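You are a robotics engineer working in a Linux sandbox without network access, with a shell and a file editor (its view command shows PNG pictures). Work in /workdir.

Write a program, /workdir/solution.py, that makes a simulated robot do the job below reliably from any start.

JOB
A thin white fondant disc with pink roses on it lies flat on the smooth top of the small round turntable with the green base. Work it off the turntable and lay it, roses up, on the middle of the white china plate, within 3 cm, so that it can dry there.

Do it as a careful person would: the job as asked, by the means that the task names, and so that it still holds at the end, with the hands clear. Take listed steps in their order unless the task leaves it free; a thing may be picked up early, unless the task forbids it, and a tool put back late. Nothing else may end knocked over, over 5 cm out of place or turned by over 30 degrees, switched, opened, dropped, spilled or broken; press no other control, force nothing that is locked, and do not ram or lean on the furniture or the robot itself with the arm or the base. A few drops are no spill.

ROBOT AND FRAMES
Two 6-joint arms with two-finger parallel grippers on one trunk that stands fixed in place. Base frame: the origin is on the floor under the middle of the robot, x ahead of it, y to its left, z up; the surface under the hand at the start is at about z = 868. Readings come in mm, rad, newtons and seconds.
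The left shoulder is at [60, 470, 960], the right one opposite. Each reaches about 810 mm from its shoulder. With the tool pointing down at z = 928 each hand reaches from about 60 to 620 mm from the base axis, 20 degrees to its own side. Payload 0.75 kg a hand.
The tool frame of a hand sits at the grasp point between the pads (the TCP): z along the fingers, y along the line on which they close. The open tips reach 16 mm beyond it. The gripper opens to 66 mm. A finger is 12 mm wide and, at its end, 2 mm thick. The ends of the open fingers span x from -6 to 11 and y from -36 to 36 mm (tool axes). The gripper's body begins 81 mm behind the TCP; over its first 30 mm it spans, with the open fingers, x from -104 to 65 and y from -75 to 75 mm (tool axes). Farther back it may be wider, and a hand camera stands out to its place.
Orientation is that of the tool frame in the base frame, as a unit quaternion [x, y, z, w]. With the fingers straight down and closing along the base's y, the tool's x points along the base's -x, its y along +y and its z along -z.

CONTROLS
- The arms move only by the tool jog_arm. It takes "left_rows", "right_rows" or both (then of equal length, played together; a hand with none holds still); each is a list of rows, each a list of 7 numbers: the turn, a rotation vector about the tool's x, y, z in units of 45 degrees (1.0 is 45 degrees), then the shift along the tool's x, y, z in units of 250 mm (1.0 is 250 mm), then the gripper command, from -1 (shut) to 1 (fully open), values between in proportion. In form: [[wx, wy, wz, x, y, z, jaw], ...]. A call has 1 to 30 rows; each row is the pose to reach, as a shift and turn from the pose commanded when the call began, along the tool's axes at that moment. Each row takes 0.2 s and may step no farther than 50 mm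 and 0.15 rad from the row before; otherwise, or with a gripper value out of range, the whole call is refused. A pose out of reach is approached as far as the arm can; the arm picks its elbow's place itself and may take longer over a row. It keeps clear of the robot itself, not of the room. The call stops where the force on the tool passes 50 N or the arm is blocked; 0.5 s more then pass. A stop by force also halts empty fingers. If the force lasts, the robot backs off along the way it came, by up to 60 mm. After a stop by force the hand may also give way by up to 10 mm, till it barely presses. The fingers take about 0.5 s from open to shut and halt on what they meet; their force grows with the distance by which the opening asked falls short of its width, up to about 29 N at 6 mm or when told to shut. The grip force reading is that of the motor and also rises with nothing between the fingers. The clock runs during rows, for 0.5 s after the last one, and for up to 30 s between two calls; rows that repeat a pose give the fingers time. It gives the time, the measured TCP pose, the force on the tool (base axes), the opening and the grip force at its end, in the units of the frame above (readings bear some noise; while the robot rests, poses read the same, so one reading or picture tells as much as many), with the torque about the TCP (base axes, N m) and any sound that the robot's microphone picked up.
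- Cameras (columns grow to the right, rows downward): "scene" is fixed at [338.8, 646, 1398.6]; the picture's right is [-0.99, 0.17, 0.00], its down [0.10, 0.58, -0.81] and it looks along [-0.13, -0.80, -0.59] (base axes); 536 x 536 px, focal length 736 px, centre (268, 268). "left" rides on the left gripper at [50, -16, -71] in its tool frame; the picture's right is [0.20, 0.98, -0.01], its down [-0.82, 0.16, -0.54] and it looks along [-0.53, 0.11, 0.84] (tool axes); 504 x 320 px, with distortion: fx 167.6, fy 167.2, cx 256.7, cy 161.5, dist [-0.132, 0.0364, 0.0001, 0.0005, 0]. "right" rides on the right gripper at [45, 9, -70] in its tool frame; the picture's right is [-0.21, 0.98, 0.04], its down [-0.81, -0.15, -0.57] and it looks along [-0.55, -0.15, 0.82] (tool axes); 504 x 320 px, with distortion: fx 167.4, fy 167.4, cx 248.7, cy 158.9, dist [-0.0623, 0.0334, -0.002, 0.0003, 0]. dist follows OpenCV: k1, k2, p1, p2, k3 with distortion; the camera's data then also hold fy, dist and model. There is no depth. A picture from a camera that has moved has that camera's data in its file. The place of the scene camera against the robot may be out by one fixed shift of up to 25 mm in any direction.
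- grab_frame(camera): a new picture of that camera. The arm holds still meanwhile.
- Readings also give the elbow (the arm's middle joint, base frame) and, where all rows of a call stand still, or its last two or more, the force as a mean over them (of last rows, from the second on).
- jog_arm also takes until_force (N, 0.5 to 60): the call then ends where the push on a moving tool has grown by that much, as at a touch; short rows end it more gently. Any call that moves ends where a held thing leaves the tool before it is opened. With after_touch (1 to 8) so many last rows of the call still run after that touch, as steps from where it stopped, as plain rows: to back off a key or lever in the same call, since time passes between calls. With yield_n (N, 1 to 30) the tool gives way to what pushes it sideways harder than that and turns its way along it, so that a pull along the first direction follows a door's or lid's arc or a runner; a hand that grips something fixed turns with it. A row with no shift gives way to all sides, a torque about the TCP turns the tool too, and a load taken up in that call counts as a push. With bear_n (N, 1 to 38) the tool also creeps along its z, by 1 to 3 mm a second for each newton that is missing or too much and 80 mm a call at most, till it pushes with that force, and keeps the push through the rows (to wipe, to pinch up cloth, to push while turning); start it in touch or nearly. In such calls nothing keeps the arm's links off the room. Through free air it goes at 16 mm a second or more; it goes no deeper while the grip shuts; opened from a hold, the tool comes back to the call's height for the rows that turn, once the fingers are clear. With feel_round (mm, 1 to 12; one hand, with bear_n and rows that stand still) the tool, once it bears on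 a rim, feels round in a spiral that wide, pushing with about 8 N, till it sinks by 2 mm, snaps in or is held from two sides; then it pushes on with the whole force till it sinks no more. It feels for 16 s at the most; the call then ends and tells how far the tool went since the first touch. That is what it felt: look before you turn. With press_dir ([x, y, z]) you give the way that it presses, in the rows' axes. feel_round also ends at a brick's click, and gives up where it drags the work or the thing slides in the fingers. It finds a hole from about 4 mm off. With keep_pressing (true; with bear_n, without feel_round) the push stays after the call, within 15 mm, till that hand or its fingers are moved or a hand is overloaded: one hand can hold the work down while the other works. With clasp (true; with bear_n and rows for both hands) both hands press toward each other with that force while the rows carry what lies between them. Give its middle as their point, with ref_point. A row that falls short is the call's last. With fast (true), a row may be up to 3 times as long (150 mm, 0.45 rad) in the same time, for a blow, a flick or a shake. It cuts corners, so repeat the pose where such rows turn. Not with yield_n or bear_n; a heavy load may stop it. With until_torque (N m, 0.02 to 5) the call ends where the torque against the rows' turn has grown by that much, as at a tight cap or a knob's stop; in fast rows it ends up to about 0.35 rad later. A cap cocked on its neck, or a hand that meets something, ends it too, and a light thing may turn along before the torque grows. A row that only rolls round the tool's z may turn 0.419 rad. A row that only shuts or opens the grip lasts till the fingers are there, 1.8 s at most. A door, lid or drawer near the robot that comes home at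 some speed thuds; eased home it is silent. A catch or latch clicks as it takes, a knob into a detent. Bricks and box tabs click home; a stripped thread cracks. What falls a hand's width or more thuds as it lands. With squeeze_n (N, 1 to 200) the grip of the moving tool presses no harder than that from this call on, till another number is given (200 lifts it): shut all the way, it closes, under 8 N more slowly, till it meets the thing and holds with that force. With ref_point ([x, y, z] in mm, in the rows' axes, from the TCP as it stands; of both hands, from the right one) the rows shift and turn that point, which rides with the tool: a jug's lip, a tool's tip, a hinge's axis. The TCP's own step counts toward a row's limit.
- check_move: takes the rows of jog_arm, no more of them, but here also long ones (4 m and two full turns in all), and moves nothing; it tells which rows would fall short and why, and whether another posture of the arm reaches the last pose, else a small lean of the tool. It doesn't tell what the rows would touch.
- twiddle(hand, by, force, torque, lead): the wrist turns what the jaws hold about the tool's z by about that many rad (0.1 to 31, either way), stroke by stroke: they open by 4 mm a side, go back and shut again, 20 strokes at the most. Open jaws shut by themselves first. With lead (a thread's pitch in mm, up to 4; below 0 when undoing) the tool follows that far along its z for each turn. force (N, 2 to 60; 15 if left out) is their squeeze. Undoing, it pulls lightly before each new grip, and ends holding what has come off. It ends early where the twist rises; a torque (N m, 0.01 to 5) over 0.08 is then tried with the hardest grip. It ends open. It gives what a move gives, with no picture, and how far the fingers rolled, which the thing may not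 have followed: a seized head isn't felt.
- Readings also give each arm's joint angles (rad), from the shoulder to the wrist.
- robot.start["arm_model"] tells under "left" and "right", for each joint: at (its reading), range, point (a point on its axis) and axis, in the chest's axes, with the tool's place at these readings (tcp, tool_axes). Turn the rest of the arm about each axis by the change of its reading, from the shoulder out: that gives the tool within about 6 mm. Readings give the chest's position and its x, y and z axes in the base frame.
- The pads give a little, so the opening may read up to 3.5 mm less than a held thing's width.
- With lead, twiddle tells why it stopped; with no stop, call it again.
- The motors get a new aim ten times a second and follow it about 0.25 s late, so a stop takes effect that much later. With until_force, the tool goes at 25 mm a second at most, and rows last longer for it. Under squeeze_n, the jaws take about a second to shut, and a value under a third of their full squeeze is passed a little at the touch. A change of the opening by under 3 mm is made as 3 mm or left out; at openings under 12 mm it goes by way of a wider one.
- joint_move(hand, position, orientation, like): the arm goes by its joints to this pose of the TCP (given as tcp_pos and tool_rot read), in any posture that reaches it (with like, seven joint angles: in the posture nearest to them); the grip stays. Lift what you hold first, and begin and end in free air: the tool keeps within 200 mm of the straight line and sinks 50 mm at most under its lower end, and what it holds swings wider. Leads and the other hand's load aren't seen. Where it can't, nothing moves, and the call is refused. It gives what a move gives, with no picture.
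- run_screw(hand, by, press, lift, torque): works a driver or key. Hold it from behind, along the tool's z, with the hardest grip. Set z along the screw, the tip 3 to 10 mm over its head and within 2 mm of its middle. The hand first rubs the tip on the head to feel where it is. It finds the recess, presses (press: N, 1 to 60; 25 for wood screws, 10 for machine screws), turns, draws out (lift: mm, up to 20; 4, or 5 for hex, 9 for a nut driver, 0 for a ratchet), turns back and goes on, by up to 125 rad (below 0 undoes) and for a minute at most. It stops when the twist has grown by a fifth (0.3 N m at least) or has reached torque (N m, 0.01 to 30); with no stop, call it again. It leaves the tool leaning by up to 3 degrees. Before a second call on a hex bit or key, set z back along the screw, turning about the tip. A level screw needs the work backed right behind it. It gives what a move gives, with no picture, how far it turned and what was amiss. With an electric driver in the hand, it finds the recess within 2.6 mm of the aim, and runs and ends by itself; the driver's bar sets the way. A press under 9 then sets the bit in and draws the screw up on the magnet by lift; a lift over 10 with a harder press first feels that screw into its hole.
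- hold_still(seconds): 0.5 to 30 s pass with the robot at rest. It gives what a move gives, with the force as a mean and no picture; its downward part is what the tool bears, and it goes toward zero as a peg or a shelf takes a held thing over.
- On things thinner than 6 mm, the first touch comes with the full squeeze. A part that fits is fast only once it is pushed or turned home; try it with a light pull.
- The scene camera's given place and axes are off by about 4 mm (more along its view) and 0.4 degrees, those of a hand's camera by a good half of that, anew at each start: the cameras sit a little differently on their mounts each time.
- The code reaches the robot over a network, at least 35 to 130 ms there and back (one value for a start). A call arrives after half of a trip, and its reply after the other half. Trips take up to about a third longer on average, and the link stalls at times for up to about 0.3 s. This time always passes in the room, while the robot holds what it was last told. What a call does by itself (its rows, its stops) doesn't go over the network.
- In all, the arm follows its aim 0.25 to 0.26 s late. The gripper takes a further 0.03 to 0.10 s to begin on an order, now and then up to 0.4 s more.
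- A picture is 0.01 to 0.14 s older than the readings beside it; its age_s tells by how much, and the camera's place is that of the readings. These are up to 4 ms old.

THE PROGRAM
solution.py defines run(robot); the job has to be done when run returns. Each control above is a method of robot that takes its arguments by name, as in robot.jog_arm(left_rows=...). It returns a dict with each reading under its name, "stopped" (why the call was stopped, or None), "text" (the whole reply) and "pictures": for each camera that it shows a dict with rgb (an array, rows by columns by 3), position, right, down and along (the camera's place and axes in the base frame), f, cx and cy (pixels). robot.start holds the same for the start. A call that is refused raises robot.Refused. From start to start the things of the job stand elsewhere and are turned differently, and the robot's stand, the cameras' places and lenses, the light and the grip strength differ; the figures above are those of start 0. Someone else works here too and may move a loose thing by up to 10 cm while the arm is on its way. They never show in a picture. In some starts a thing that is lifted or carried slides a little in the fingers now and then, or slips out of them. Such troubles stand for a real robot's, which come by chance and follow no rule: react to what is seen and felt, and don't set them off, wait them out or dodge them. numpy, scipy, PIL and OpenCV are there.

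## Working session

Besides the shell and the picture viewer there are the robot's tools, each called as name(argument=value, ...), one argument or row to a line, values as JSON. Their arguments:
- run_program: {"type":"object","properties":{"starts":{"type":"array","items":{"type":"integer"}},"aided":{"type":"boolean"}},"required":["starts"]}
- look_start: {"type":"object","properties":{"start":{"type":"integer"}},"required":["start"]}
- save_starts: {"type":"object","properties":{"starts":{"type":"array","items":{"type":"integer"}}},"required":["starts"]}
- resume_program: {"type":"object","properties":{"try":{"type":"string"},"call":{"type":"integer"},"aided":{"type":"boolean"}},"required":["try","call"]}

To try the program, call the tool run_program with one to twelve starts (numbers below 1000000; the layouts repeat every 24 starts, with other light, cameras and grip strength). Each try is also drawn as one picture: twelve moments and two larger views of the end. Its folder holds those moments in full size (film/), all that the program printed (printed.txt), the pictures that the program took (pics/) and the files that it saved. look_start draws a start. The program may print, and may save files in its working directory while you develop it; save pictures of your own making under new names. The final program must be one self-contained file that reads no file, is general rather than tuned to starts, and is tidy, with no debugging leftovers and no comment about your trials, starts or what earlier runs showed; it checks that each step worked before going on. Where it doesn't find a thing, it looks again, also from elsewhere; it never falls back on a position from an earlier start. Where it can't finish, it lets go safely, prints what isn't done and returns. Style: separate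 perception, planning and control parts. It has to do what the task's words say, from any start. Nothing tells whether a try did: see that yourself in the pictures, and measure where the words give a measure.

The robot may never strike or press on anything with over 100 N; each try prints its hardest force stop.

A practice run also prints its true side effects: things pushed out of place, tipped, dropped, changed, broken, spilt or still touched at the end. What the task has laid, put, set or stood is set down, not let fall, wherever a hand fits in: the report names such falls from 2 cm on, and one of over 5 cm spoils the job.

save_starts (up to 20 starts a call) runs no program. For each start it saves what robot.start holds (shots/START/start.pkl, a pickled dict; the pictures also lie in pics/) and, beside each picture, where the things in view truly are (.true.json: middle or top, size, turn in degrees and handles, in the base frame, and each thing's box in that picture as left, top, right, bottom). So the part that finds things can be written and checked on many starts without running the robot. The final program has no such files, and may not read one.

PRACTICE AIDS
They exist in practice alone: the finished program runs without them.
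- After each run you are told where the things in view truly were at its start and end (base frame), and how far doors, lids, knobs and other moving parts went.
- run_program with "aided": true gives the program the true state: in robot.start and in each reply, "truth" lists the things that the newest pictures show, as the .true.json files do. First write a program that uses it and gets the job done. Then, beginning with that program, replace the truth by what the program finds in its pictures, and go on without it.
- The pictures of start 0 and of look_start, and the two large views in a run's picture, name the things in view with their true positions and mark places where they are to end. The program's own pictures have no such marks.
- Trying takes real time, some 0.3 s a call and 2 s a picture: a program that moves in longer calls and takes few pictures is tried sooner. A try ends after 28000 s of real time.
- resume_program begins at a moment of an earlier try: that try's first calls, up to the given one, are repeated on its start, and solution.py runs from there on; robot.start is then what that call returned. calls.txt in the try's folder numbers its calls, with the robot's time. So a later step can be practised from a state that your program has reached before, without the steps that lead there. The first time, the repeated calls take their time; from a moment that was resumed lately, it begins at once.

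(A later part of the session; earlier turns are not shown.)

resume_program(
  try="027_start4975",
  call=101,
)

```text
start 4975: the program ran to its end; ended at 97 s after 0 calls; force stops 0; side effects: topper was dropped, not set down; picture: runs/028_start4975/film.png
truly, at the start (base frame, mm): pink rose topper middle [423.0, -139.0, 904.0], turned -149.0 degrees; side plate middle [410.0, 112.0, 862.0], turned 110.0 degrees; turntable plate middle [409.0, -160.0, 896.0], turned to 0.0 degrees (shut 0.0, open 360.0); icing turntable middle [409.0, -160.0, 871.0], turned -89.0 degrees; green liner brush middle [602.0, -265.0, 856.0], turned -176.0 degrees; washing-up liquid middle [548.0, -419.0, 963.0], turned 113.0 degrees; orange wash brush middle [608.0, -307.0, 856.0], turned -180.0 degrees; purple paintbrush middle [624.0, -21.0, 855.0], turned -55.0 degrees; pink dusting brush middle [615.0, -350.0, 855.0], turned 176.0 degrees; gold dust pan middle [683.0, -140.0, 858.0], turned -112.0 degrees
truly, at the end (base frame, mm): pink rose topper middle [336.0, -27.0, 854.0], turned -135.0 degrees; side plate middle [410.0, 112.0, 862.0], turned 110.0 degrees; turntable plate middle [409.0, -160.0, 896.0], turned to 3.2 degrees (shut 0.0, open 360.0); icing turntable middle [409.0, -160.0, 871.0], turned -89.0 degrees; part-painted topper middle [638.0, 52.0, 854.0], turned -39.0 degrees; purple paintbrush middle [624.0, -21.0, 855.0], turned -55.0 degrees; plain topper middle [696.0, -36.0, 854.0], turned -118.0 degrees; paint palette middle [689.0, 174.0, 859.0], turned -89.0 degrees; pink lid middle [732.0, 40.0, 885.0], turned -121.0 degrees; gel colour pot middle [732.0, 40.0, 870.0], turned -121.0 degrees; fondant lump middle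 [579.0, 394.0, 862.0]; stick dish middle [692.0, 335.0, 856.0], turned -37.0 degrees; white lid middle [809.0, 74.0, 885.0], turned -75.0 degrees; gel colour pot middle [809.0, 74.0, 870.0], turned -75.0 degrees
truly, parts that move: turntable plate turns from 0 (shut) to 360 (open) degrees: 0 at the start, 0 to 4.2 on the way, 3.2 at the end
stopped in row 13 (right hand): the held thing left the tool; the commanded pose is now the measured one
time_s: 96.7
left_tcp_pos: [193.5, 244.3, 1165.6]
left_tool_rot: [0.001, 1.0, 0.004, -0.001]
left_wrist_force: [4.7, -6.0, 9.9]
left_ft_torque: [0.29, 0.23, -0.08]
left_finger_gap: 66.0
left_gripper_force: 0.0
left_joint angles: [1.038, -0.258, 0.0, 1.487, -0.002, 1.92, 1.037]
left_elbow: [50.0, 486.1, 1265.0]
right_tcp_pos: [381.9, 46.1, 961.4]
right_tool_rot: [0.692, -0.563, 0.262, -0.368]
right_wrist_force: [0.4, -1.5, -0.3]
right_ft_torque: [0.14, 0.05, 0.19]
right_finger_gap: 0.0
right_gripper_force: 26.2
right_joint angles: [1.232, 0.595, 0.0, 1.299, -1.011, 0.899, -0.017]
right_elbow: [132.0, -265.0, 1175.0]
right joints allow a turn about the tool's z of: [2.967, -2.967]
chest position: [-0.0, -0.1, 960.0]
chest axes: [[1.0, 0.0, 0.0], [0.0, 1.0, 0.0], [0.0, 0.0, 1.0]]
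stopped in row 13 (right hand): the held thing left the tool; the commanded pose is now the measured one
```

resume_program(
  try="027_start4975",
  call=98,
)

```text
start 4975: the program ran to its end; ended at 92 s after 0 calls; force stops 0; side effects: topper is still touched; picture: runs/029_start4975/film.png
truly, at the start (base frame, mm): pink rose topper middle [423.0, -139.0, 904.0], turned -149.0 degrees; side plate middle [410.0, 112.0, 862.0], turned 110.0 degrees; turntable plate middle [409.0, -160.0, 896.0], turned to 0.0 degrees (shut 0.0, open 360.0); icing turntable middle [409.0, -160.0, 871.0], turned -89.0 degrees; green liner brush middle [602.0, -265.0, 856.0], turned -176.0 degrees; washing-up liquid middle [548.0, -419.0, 963.0], turned 113.0 degrees; orange wash brush middle [608.0, -307.0, 856.0], turned -180.0 degrees; purple paintbrush middle [624.0, -21.0, 855.0], turned -55.0 degrees; pink dusting brush middle [615.0, -350.0, 855.0], turned 176.0 degrees; gold dust pan middle [683.0, -140.0, 858.0], turned -112.0 degrees
truly, at the end (base frame, mm): pink rose topper middle [351.0, -167.0, 935.0], turned -147.0 degrees; side plate middle [410.0, 112.0, 862.0], turned 110.0 degrees; turntable plate middle [409.0, -160.0, 896.0], turned to 3.2 degrees (shut 0.0, open 360.0); icing turntable middle [409.0, -160.0, 871.0], turned -89.0 degrees; green liner brush middle [602.0, -265.0, 856.0], turned -176.0 degrees; orange wash brush middle [608.0, -307.0, 856.0], turned -180.0 degrees; washing-up liquid middle [548.0, -419.0, 963.0], turned 113.0 degrees; purple paintbrush middle [624.0, -21.0, 855.0], turned -55.0 degrees; pink dusting brush middle [615.0, -350.0, 855.0], turned 176.0 degrees; gold dust pan middle [683.0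, -140.0, 858.0], turned -112.0 degrees; part-painted topper middle [638.0, 52.0, 854.0], turned -39.0 degrees; plain topper middle [696.0, -36.0, 854.0], turned -118.0 degrees
truly, parts that move: turntable plate turns from 0 (shut) to 360 (open) degrees: 0 at the start, 0 to 4.2 on the way, 3.2 at the end
None
time_s: 92.4
left_tcp_pos: [193.2, 244.9, 1165.7]
left_tool_rot: [0.001, 1.0, 0.005, -0.002]
left_wrist_force: [7.5, -8.4, 8.0]
left_ft_torque: [-0.32, -0.1, -0.05]
left_finger_gap: 66.0
left_gripper_force: 0.1
left_joint angles: [1.038, -0.258, 0.0, 1.487, -0.002, 1.923, 1.035]
left_elbow: [49.9, 485.9, 1265.0]
right_tcp_pos: [325.7, -172.7, 955.4]
right_tool_rot: [-0.599, 0.602, -0.344, 0.401]
right_wrist_force: [0.9, 0.2, -11.1]
right_ft_torque: [0.1, 0.14, 0.35]
right_finger_gap: 3.8
right_gripper_force: 7.0
right_joint angles: [1.274, 0.08, 0.0, 2.269, -1.468, 0.998, 0.74]
right_elbow: [83.9, -390.0, 1254.1]
right joints allow a turn about the tool's z of: [2.269, -3.665]
chest position: [-0.0, -0.1, 960.0]
chest axes: [[1.0, 0.0, 0.0], [0.0, 1.0, 0.0], [0.0, 0.0, 1.0]]
```

View /workdir/dev/v.png

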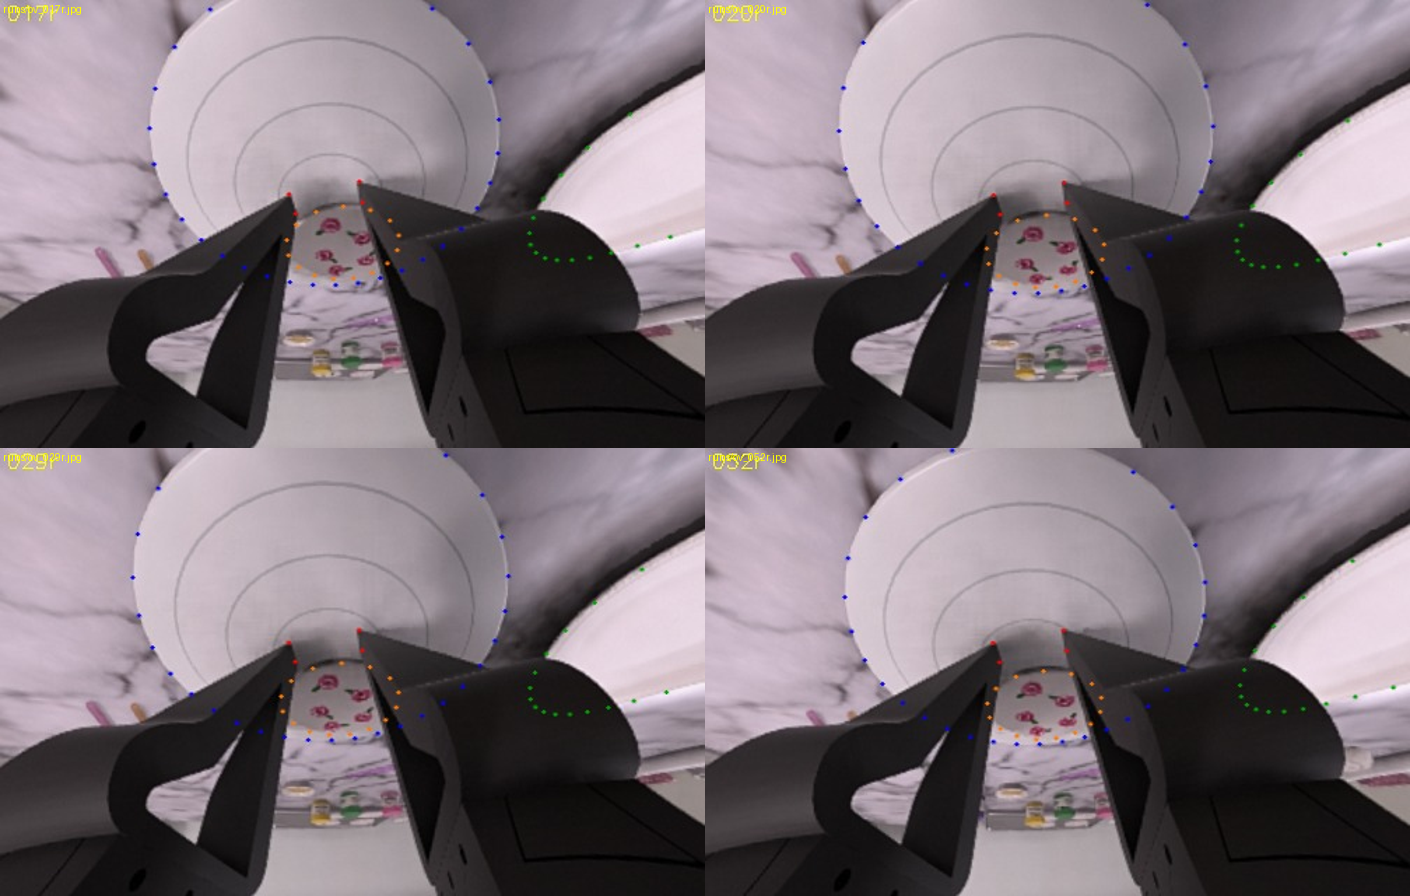

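```bash
cd /workdir && cp /tmp/final_027.py solution.py && md5sum solution.py && ls runs/027_start4975/pics | grep png | tr '\n' ' '; ls runs/029_start4975 runs/029_start4975/film runs/028_start4975/film
```

```text
53e391f4f9286983063f8c58dc12a31e  solution.py
000_left.png 000_right.png 000_scene.png 001_scene.png 003_scene.png 004_right.png 006_scene.png 007_right.png 009_scene.png 010_right.png 014_scene.png 015_right.png 017_scene.png 018_right.png 020_scene.png 021_right.png 023_scene.png 024_right.png 027_scene.png 028_right.png 030_scene.png 031_right.png 033_scene.png 034_right.png 036_scene.png 037_right.png 039_scene.png 040_right.png 042_scene.png 043_right.png 045_scene.png 046_right.png 052_scene.png 053_right.png 055_scene.png 056_right.png 058_scene.png 059_right.png 061_scene.png 062_right.png 064_scene.png 065_right.png 067_scene.png 068_right.png 070_scene.png 071_right.png 073_scene.png 074_right.png 076_scene.png 077_right.png 079_scene.png 080_right.png 083_scene.png 084_right.png 088_scene.png 089_right.png 091_scene.png 092_right.png 094_scene.png 095_right.png 097_scene.png 098_right.png 103_scene.png 104_right.png 110_scene.png 113_scene.png 115_left.png 117_left.png 120_left.png 122_left.png 125_scene.png 127_right.png 129_right.png 132_right.png 134_right.png 137_scene.png 139_left.png 141_left.png 144_left.png 146_left.png 148_scene.png 150_right.png 152_right.png 155_right.png 157_right.png 159_scene.png 160_right.png 161_scene.png 162_right.png 163_scene.png 164_right.png 166_scene.png 167_left.png 169_scene.png 170_right.png 172_scene.png 173_left.png 175_scene.png 176_right.png 178_scene.png 179_left.png 181_scene.png 182_right.png 184_scene.png 185_left.png 187_scene.png 188_right.png 190_scene.png 191_left.png 193_scene.png 194_right.png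 196_scene.png 197_left.png 199_scene.png 200_right.png 202_scene.png 203_left.png 205_scene.png 206_right.png 208_scene.png 209_left.png runs/028_start4975/film:
00_0s.png
01_12s.png
02_18s.png
03_29s.png
04_35s.png
05_46s.png
06_52s.png
07_63s.png
08_68s.png
09_81s.png
10_87s.png
11_97s.png

runs/029_start4975:
calls.txt
film
film.png
printed.txt
solution.py

runs/029_start4975/film:
00_0s.png
01_12s.png
02_18s.png
03_29s.png
04_35s.png
05_46s.png
06_52s.png
07_63s.png
08_68s.png
09_81s.png
10_87s.png
11_92s.png
```

View /workdir/runs/029_start4975/film.png

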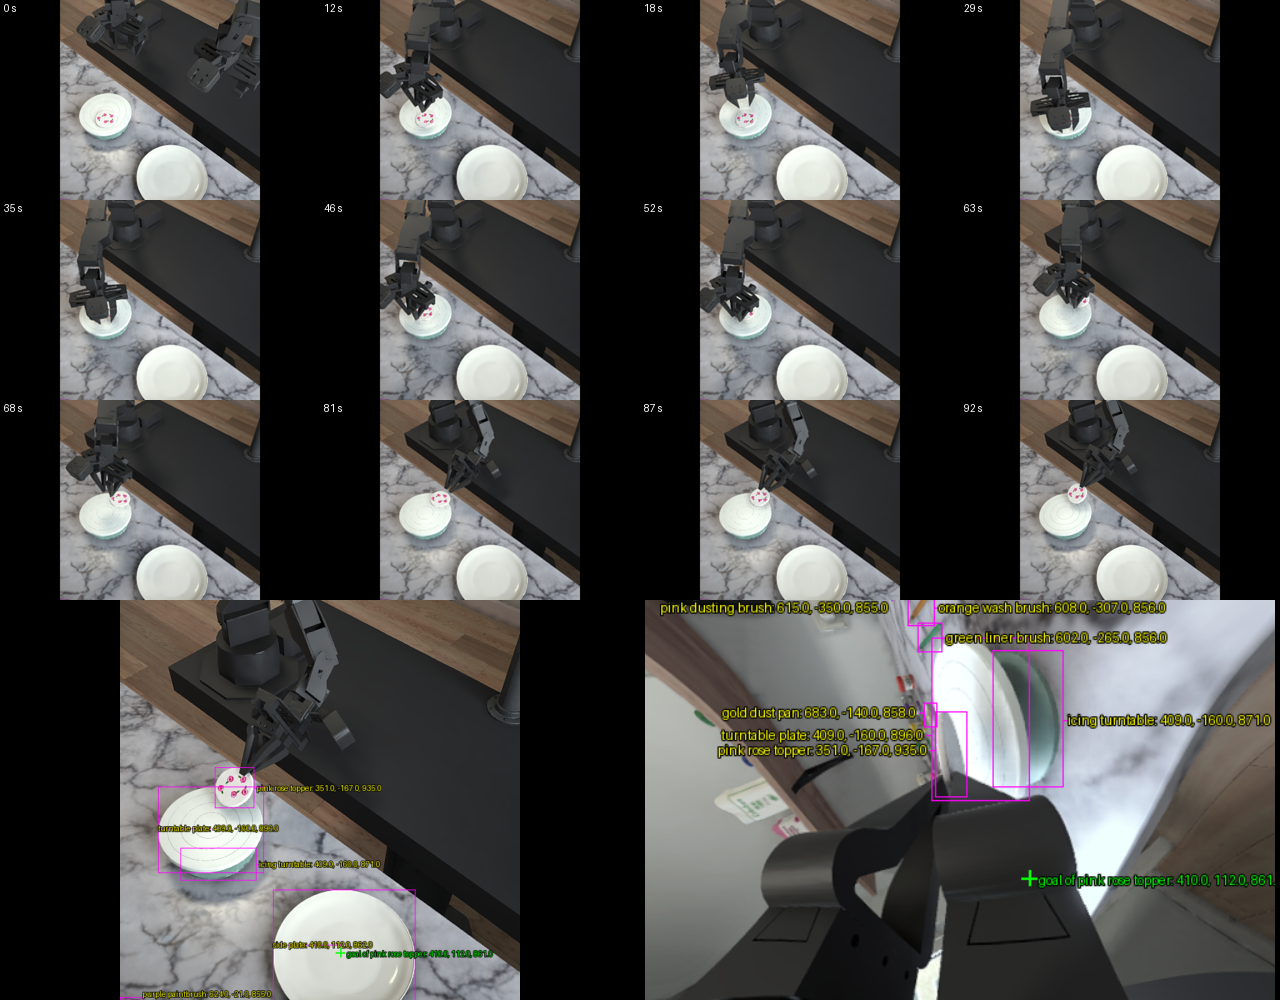

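```bash
cd /workdir/dev && cat lib.py t_plan.py mont.py; grep -l "left the tool" ../runs/*/out.txt; grep -l "grip 0 ->" ../runs/*/out.txt | sed 's/.*start//;s/\/.*//' | sort -u | wc -l; python3 mont.py 6 0.42 $(for i in 0 1 2 3 4 5 6 7 8 9 10 11 12 13 14 15 16 17 18 19 20 21 22 23; do ls ../shots/$i/pics/*scene.png | head -1; done)
```

```text
import glob,sys,pickle,json
sys.path.insert(0,'/workdir/dev')
src=''.join(open(f).read() for f in sorted(glob.glob('/workdir/src/*.py')))
open('/workdir/dev/_all.py','w').write(src)
from _all import *
from reach import things
from mont import mont
from PIL import Image
np.set_printoptions(precision=1,suppress=True,linewidth=200)
def thing(r,n):
    for t in r.get('truth') or []:
        if t['name']==n: return t
def draw(pic,sets,k=2):
    im=cv2.resize(pic.rgb.astype(np.uint8),None,fx=k,fy=k,interpolation=cv2.INTER_CUBIC)
    for pts,col in sets:
        for p in np.reshape(pts,(-1,2)):
            if np.abs(p).max()<3000: cv2.circle(im,tuple(((p+.5)*k*16-8).astype(int)),20,col,-1,cv2.LINE_AA,4)
    return Image.fromarray(im)
def overlay(sv,pic,k=2,extra=()):
    an=np.linspace(0,2*np.pi,40,endpoint=False)
    def P(x): x=x[pic.shows(x)]; return pic.project(x)
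    return draw(pic,[(P(circle(sv.top,sv.top_radius,an)),(0,0,255)),(P(circle(sv.plate,sv.plate_radius,an)),(0,160,0)),(P(circle(sv.disc,sv.disc_radius,an[::2])),(255,120,0)),(P(sv.disc+MARKS@disc_axes(sv.disc_radius,sv.belief["disc"][3])),(0,255,255))]+[(P(np.reshape(e,(-1,3))),(255,0,0)) for e in extra],k)
from lib import *
import time
from multiprocessing import Pool
class R: pass
def one(a):
    st,k=a
    r=R();r.start=pickle.load(open(f'/workdir/shots/{st}/start.pkl','rb'));T=things(st)
    arms=[Arm(r,s) for s in('left','right')];pic=Picture(r.start['pictures']['scene'])
    sight=first_sight(pic,min(a.linkage.hand.place[2] for a in arms)-130)
    if sight is None: return (st,'none')
    arm=sorted(arms,key=lambda a:length(a.linkage.shoulder-sight[1][0]))[k]
    sv=Survey(sight);sv.see_from_scene(pic);sv.use_arm(arm.linkage,arm.angles)
    true=np.array(T['pink rose topper']['centre'])+2.2*UP;e=true-sv.disc;f=(true[2]-pic.place[2])/(sv.disc[2]-pic.place[2])
    d=sv.disc
    for n in('top','plate'): sv.belief[n][:3]=true+(sv.belief[n][:3]-d)*f;sv.belief[n][3]*=f
    sv.belief['disc'][:2]=true[:2];sv.belief['disc_radius'][:]*=f
    t=time.process_time();q=arm.angles;o=[]
    for d in(100,50):
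        p=plan_view(sv,sv.disc,d,q)
        if p is None: return (st,arm.side,'noview')
        c,q=awkwardness(sv,[p],q);o.append('%.1f/%d'%(c,np.degrees(np.arccos(-p.axes[2,2]))))
    c,g=plan_grasp(sv,q,False)
    if g is None: return (st,arm.side,'nograsp','%.1fs'%(time.process_time()-t))
    goal=rim_spot(sv,g.heading);ax=plan_raking(sv,goal,q)
    c1,q1=awkwardness(sv,taking_poses(sv,g,goal).values(),q,g.bend);c2,g2=plan_laying(sv,g,'plate',q1)
    D=lambda x:round(np.degrees(x))
    return (st,arm.side,'e',e[2].round(),*o,'cost%.1f take%.1f lay%.1f'%(c,c1,c2),'h',D(g.heading),D(g.pitch),g.flip,g.bend,'|',D(g2.heading),D(g2.pitch),'lean',ax is not None and D(np.arccos(-ax[2,2])),q1,'clr',round(min(clearance(sv,p) for p in taking_poses(sv,g,goal).values())),round(min(clearance(sv,p) for p in laying_poses(sv,g2,'plate').values())),'%.1fs'%(time.process_time()-t))
if __name__=='__main__':
    jobs=[tuple(map(int,a.split(':'))) for a in sys.argv[1:]] or [(s,0) for s in range(24)]
    for x in Pool(2).imap(one,jobs): print(*x)
import sys,glob
from PIL import Image, ImageDraw
def mont(files,out,cols=3,scale=1.0,crop=None):
    ims=[]
    for f in files:
        im=Image.open(f).convert('RGB') if isinstance(f,str) else f
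        if crop and im.size[1]>400: im=im.crop(crop); im=im.resize((504,int(504*im.size[1]/im.size[0])),Image.BICUBIC)
        im=im.resize((int(im.size[0]*scale),int(im.size[1]*scale)),Image.BICUBIC)
        if isinstance(f,str): ImageDraw.Draw(im).text((3,3),'/'.join(f.split('/')[-3::2]),fill=(255,255,0))
        ims.append(im)
    w=max(i.size[0] for i in ims);h=max(i.size[1] for i in ims)
    M=Image.new('RGB',(w*cols,h*((len(ims)+cols-1)//cols)))
    for k,i in enumerate(ims): M.paste(i,(w*(k%cols),h*(k//cols)))
    M.save(out)
if __name__=='__main__':
    a=sys.argv[1:]
    crop=None
    if a[0].startswith('crop='): crop=tuple(map(int,a[0][5:].split(','))); a=a[1:]
    mont(a[2:],'/workdir/dev/v.png',int(a[0]),float(a[1]),crop)
75
```

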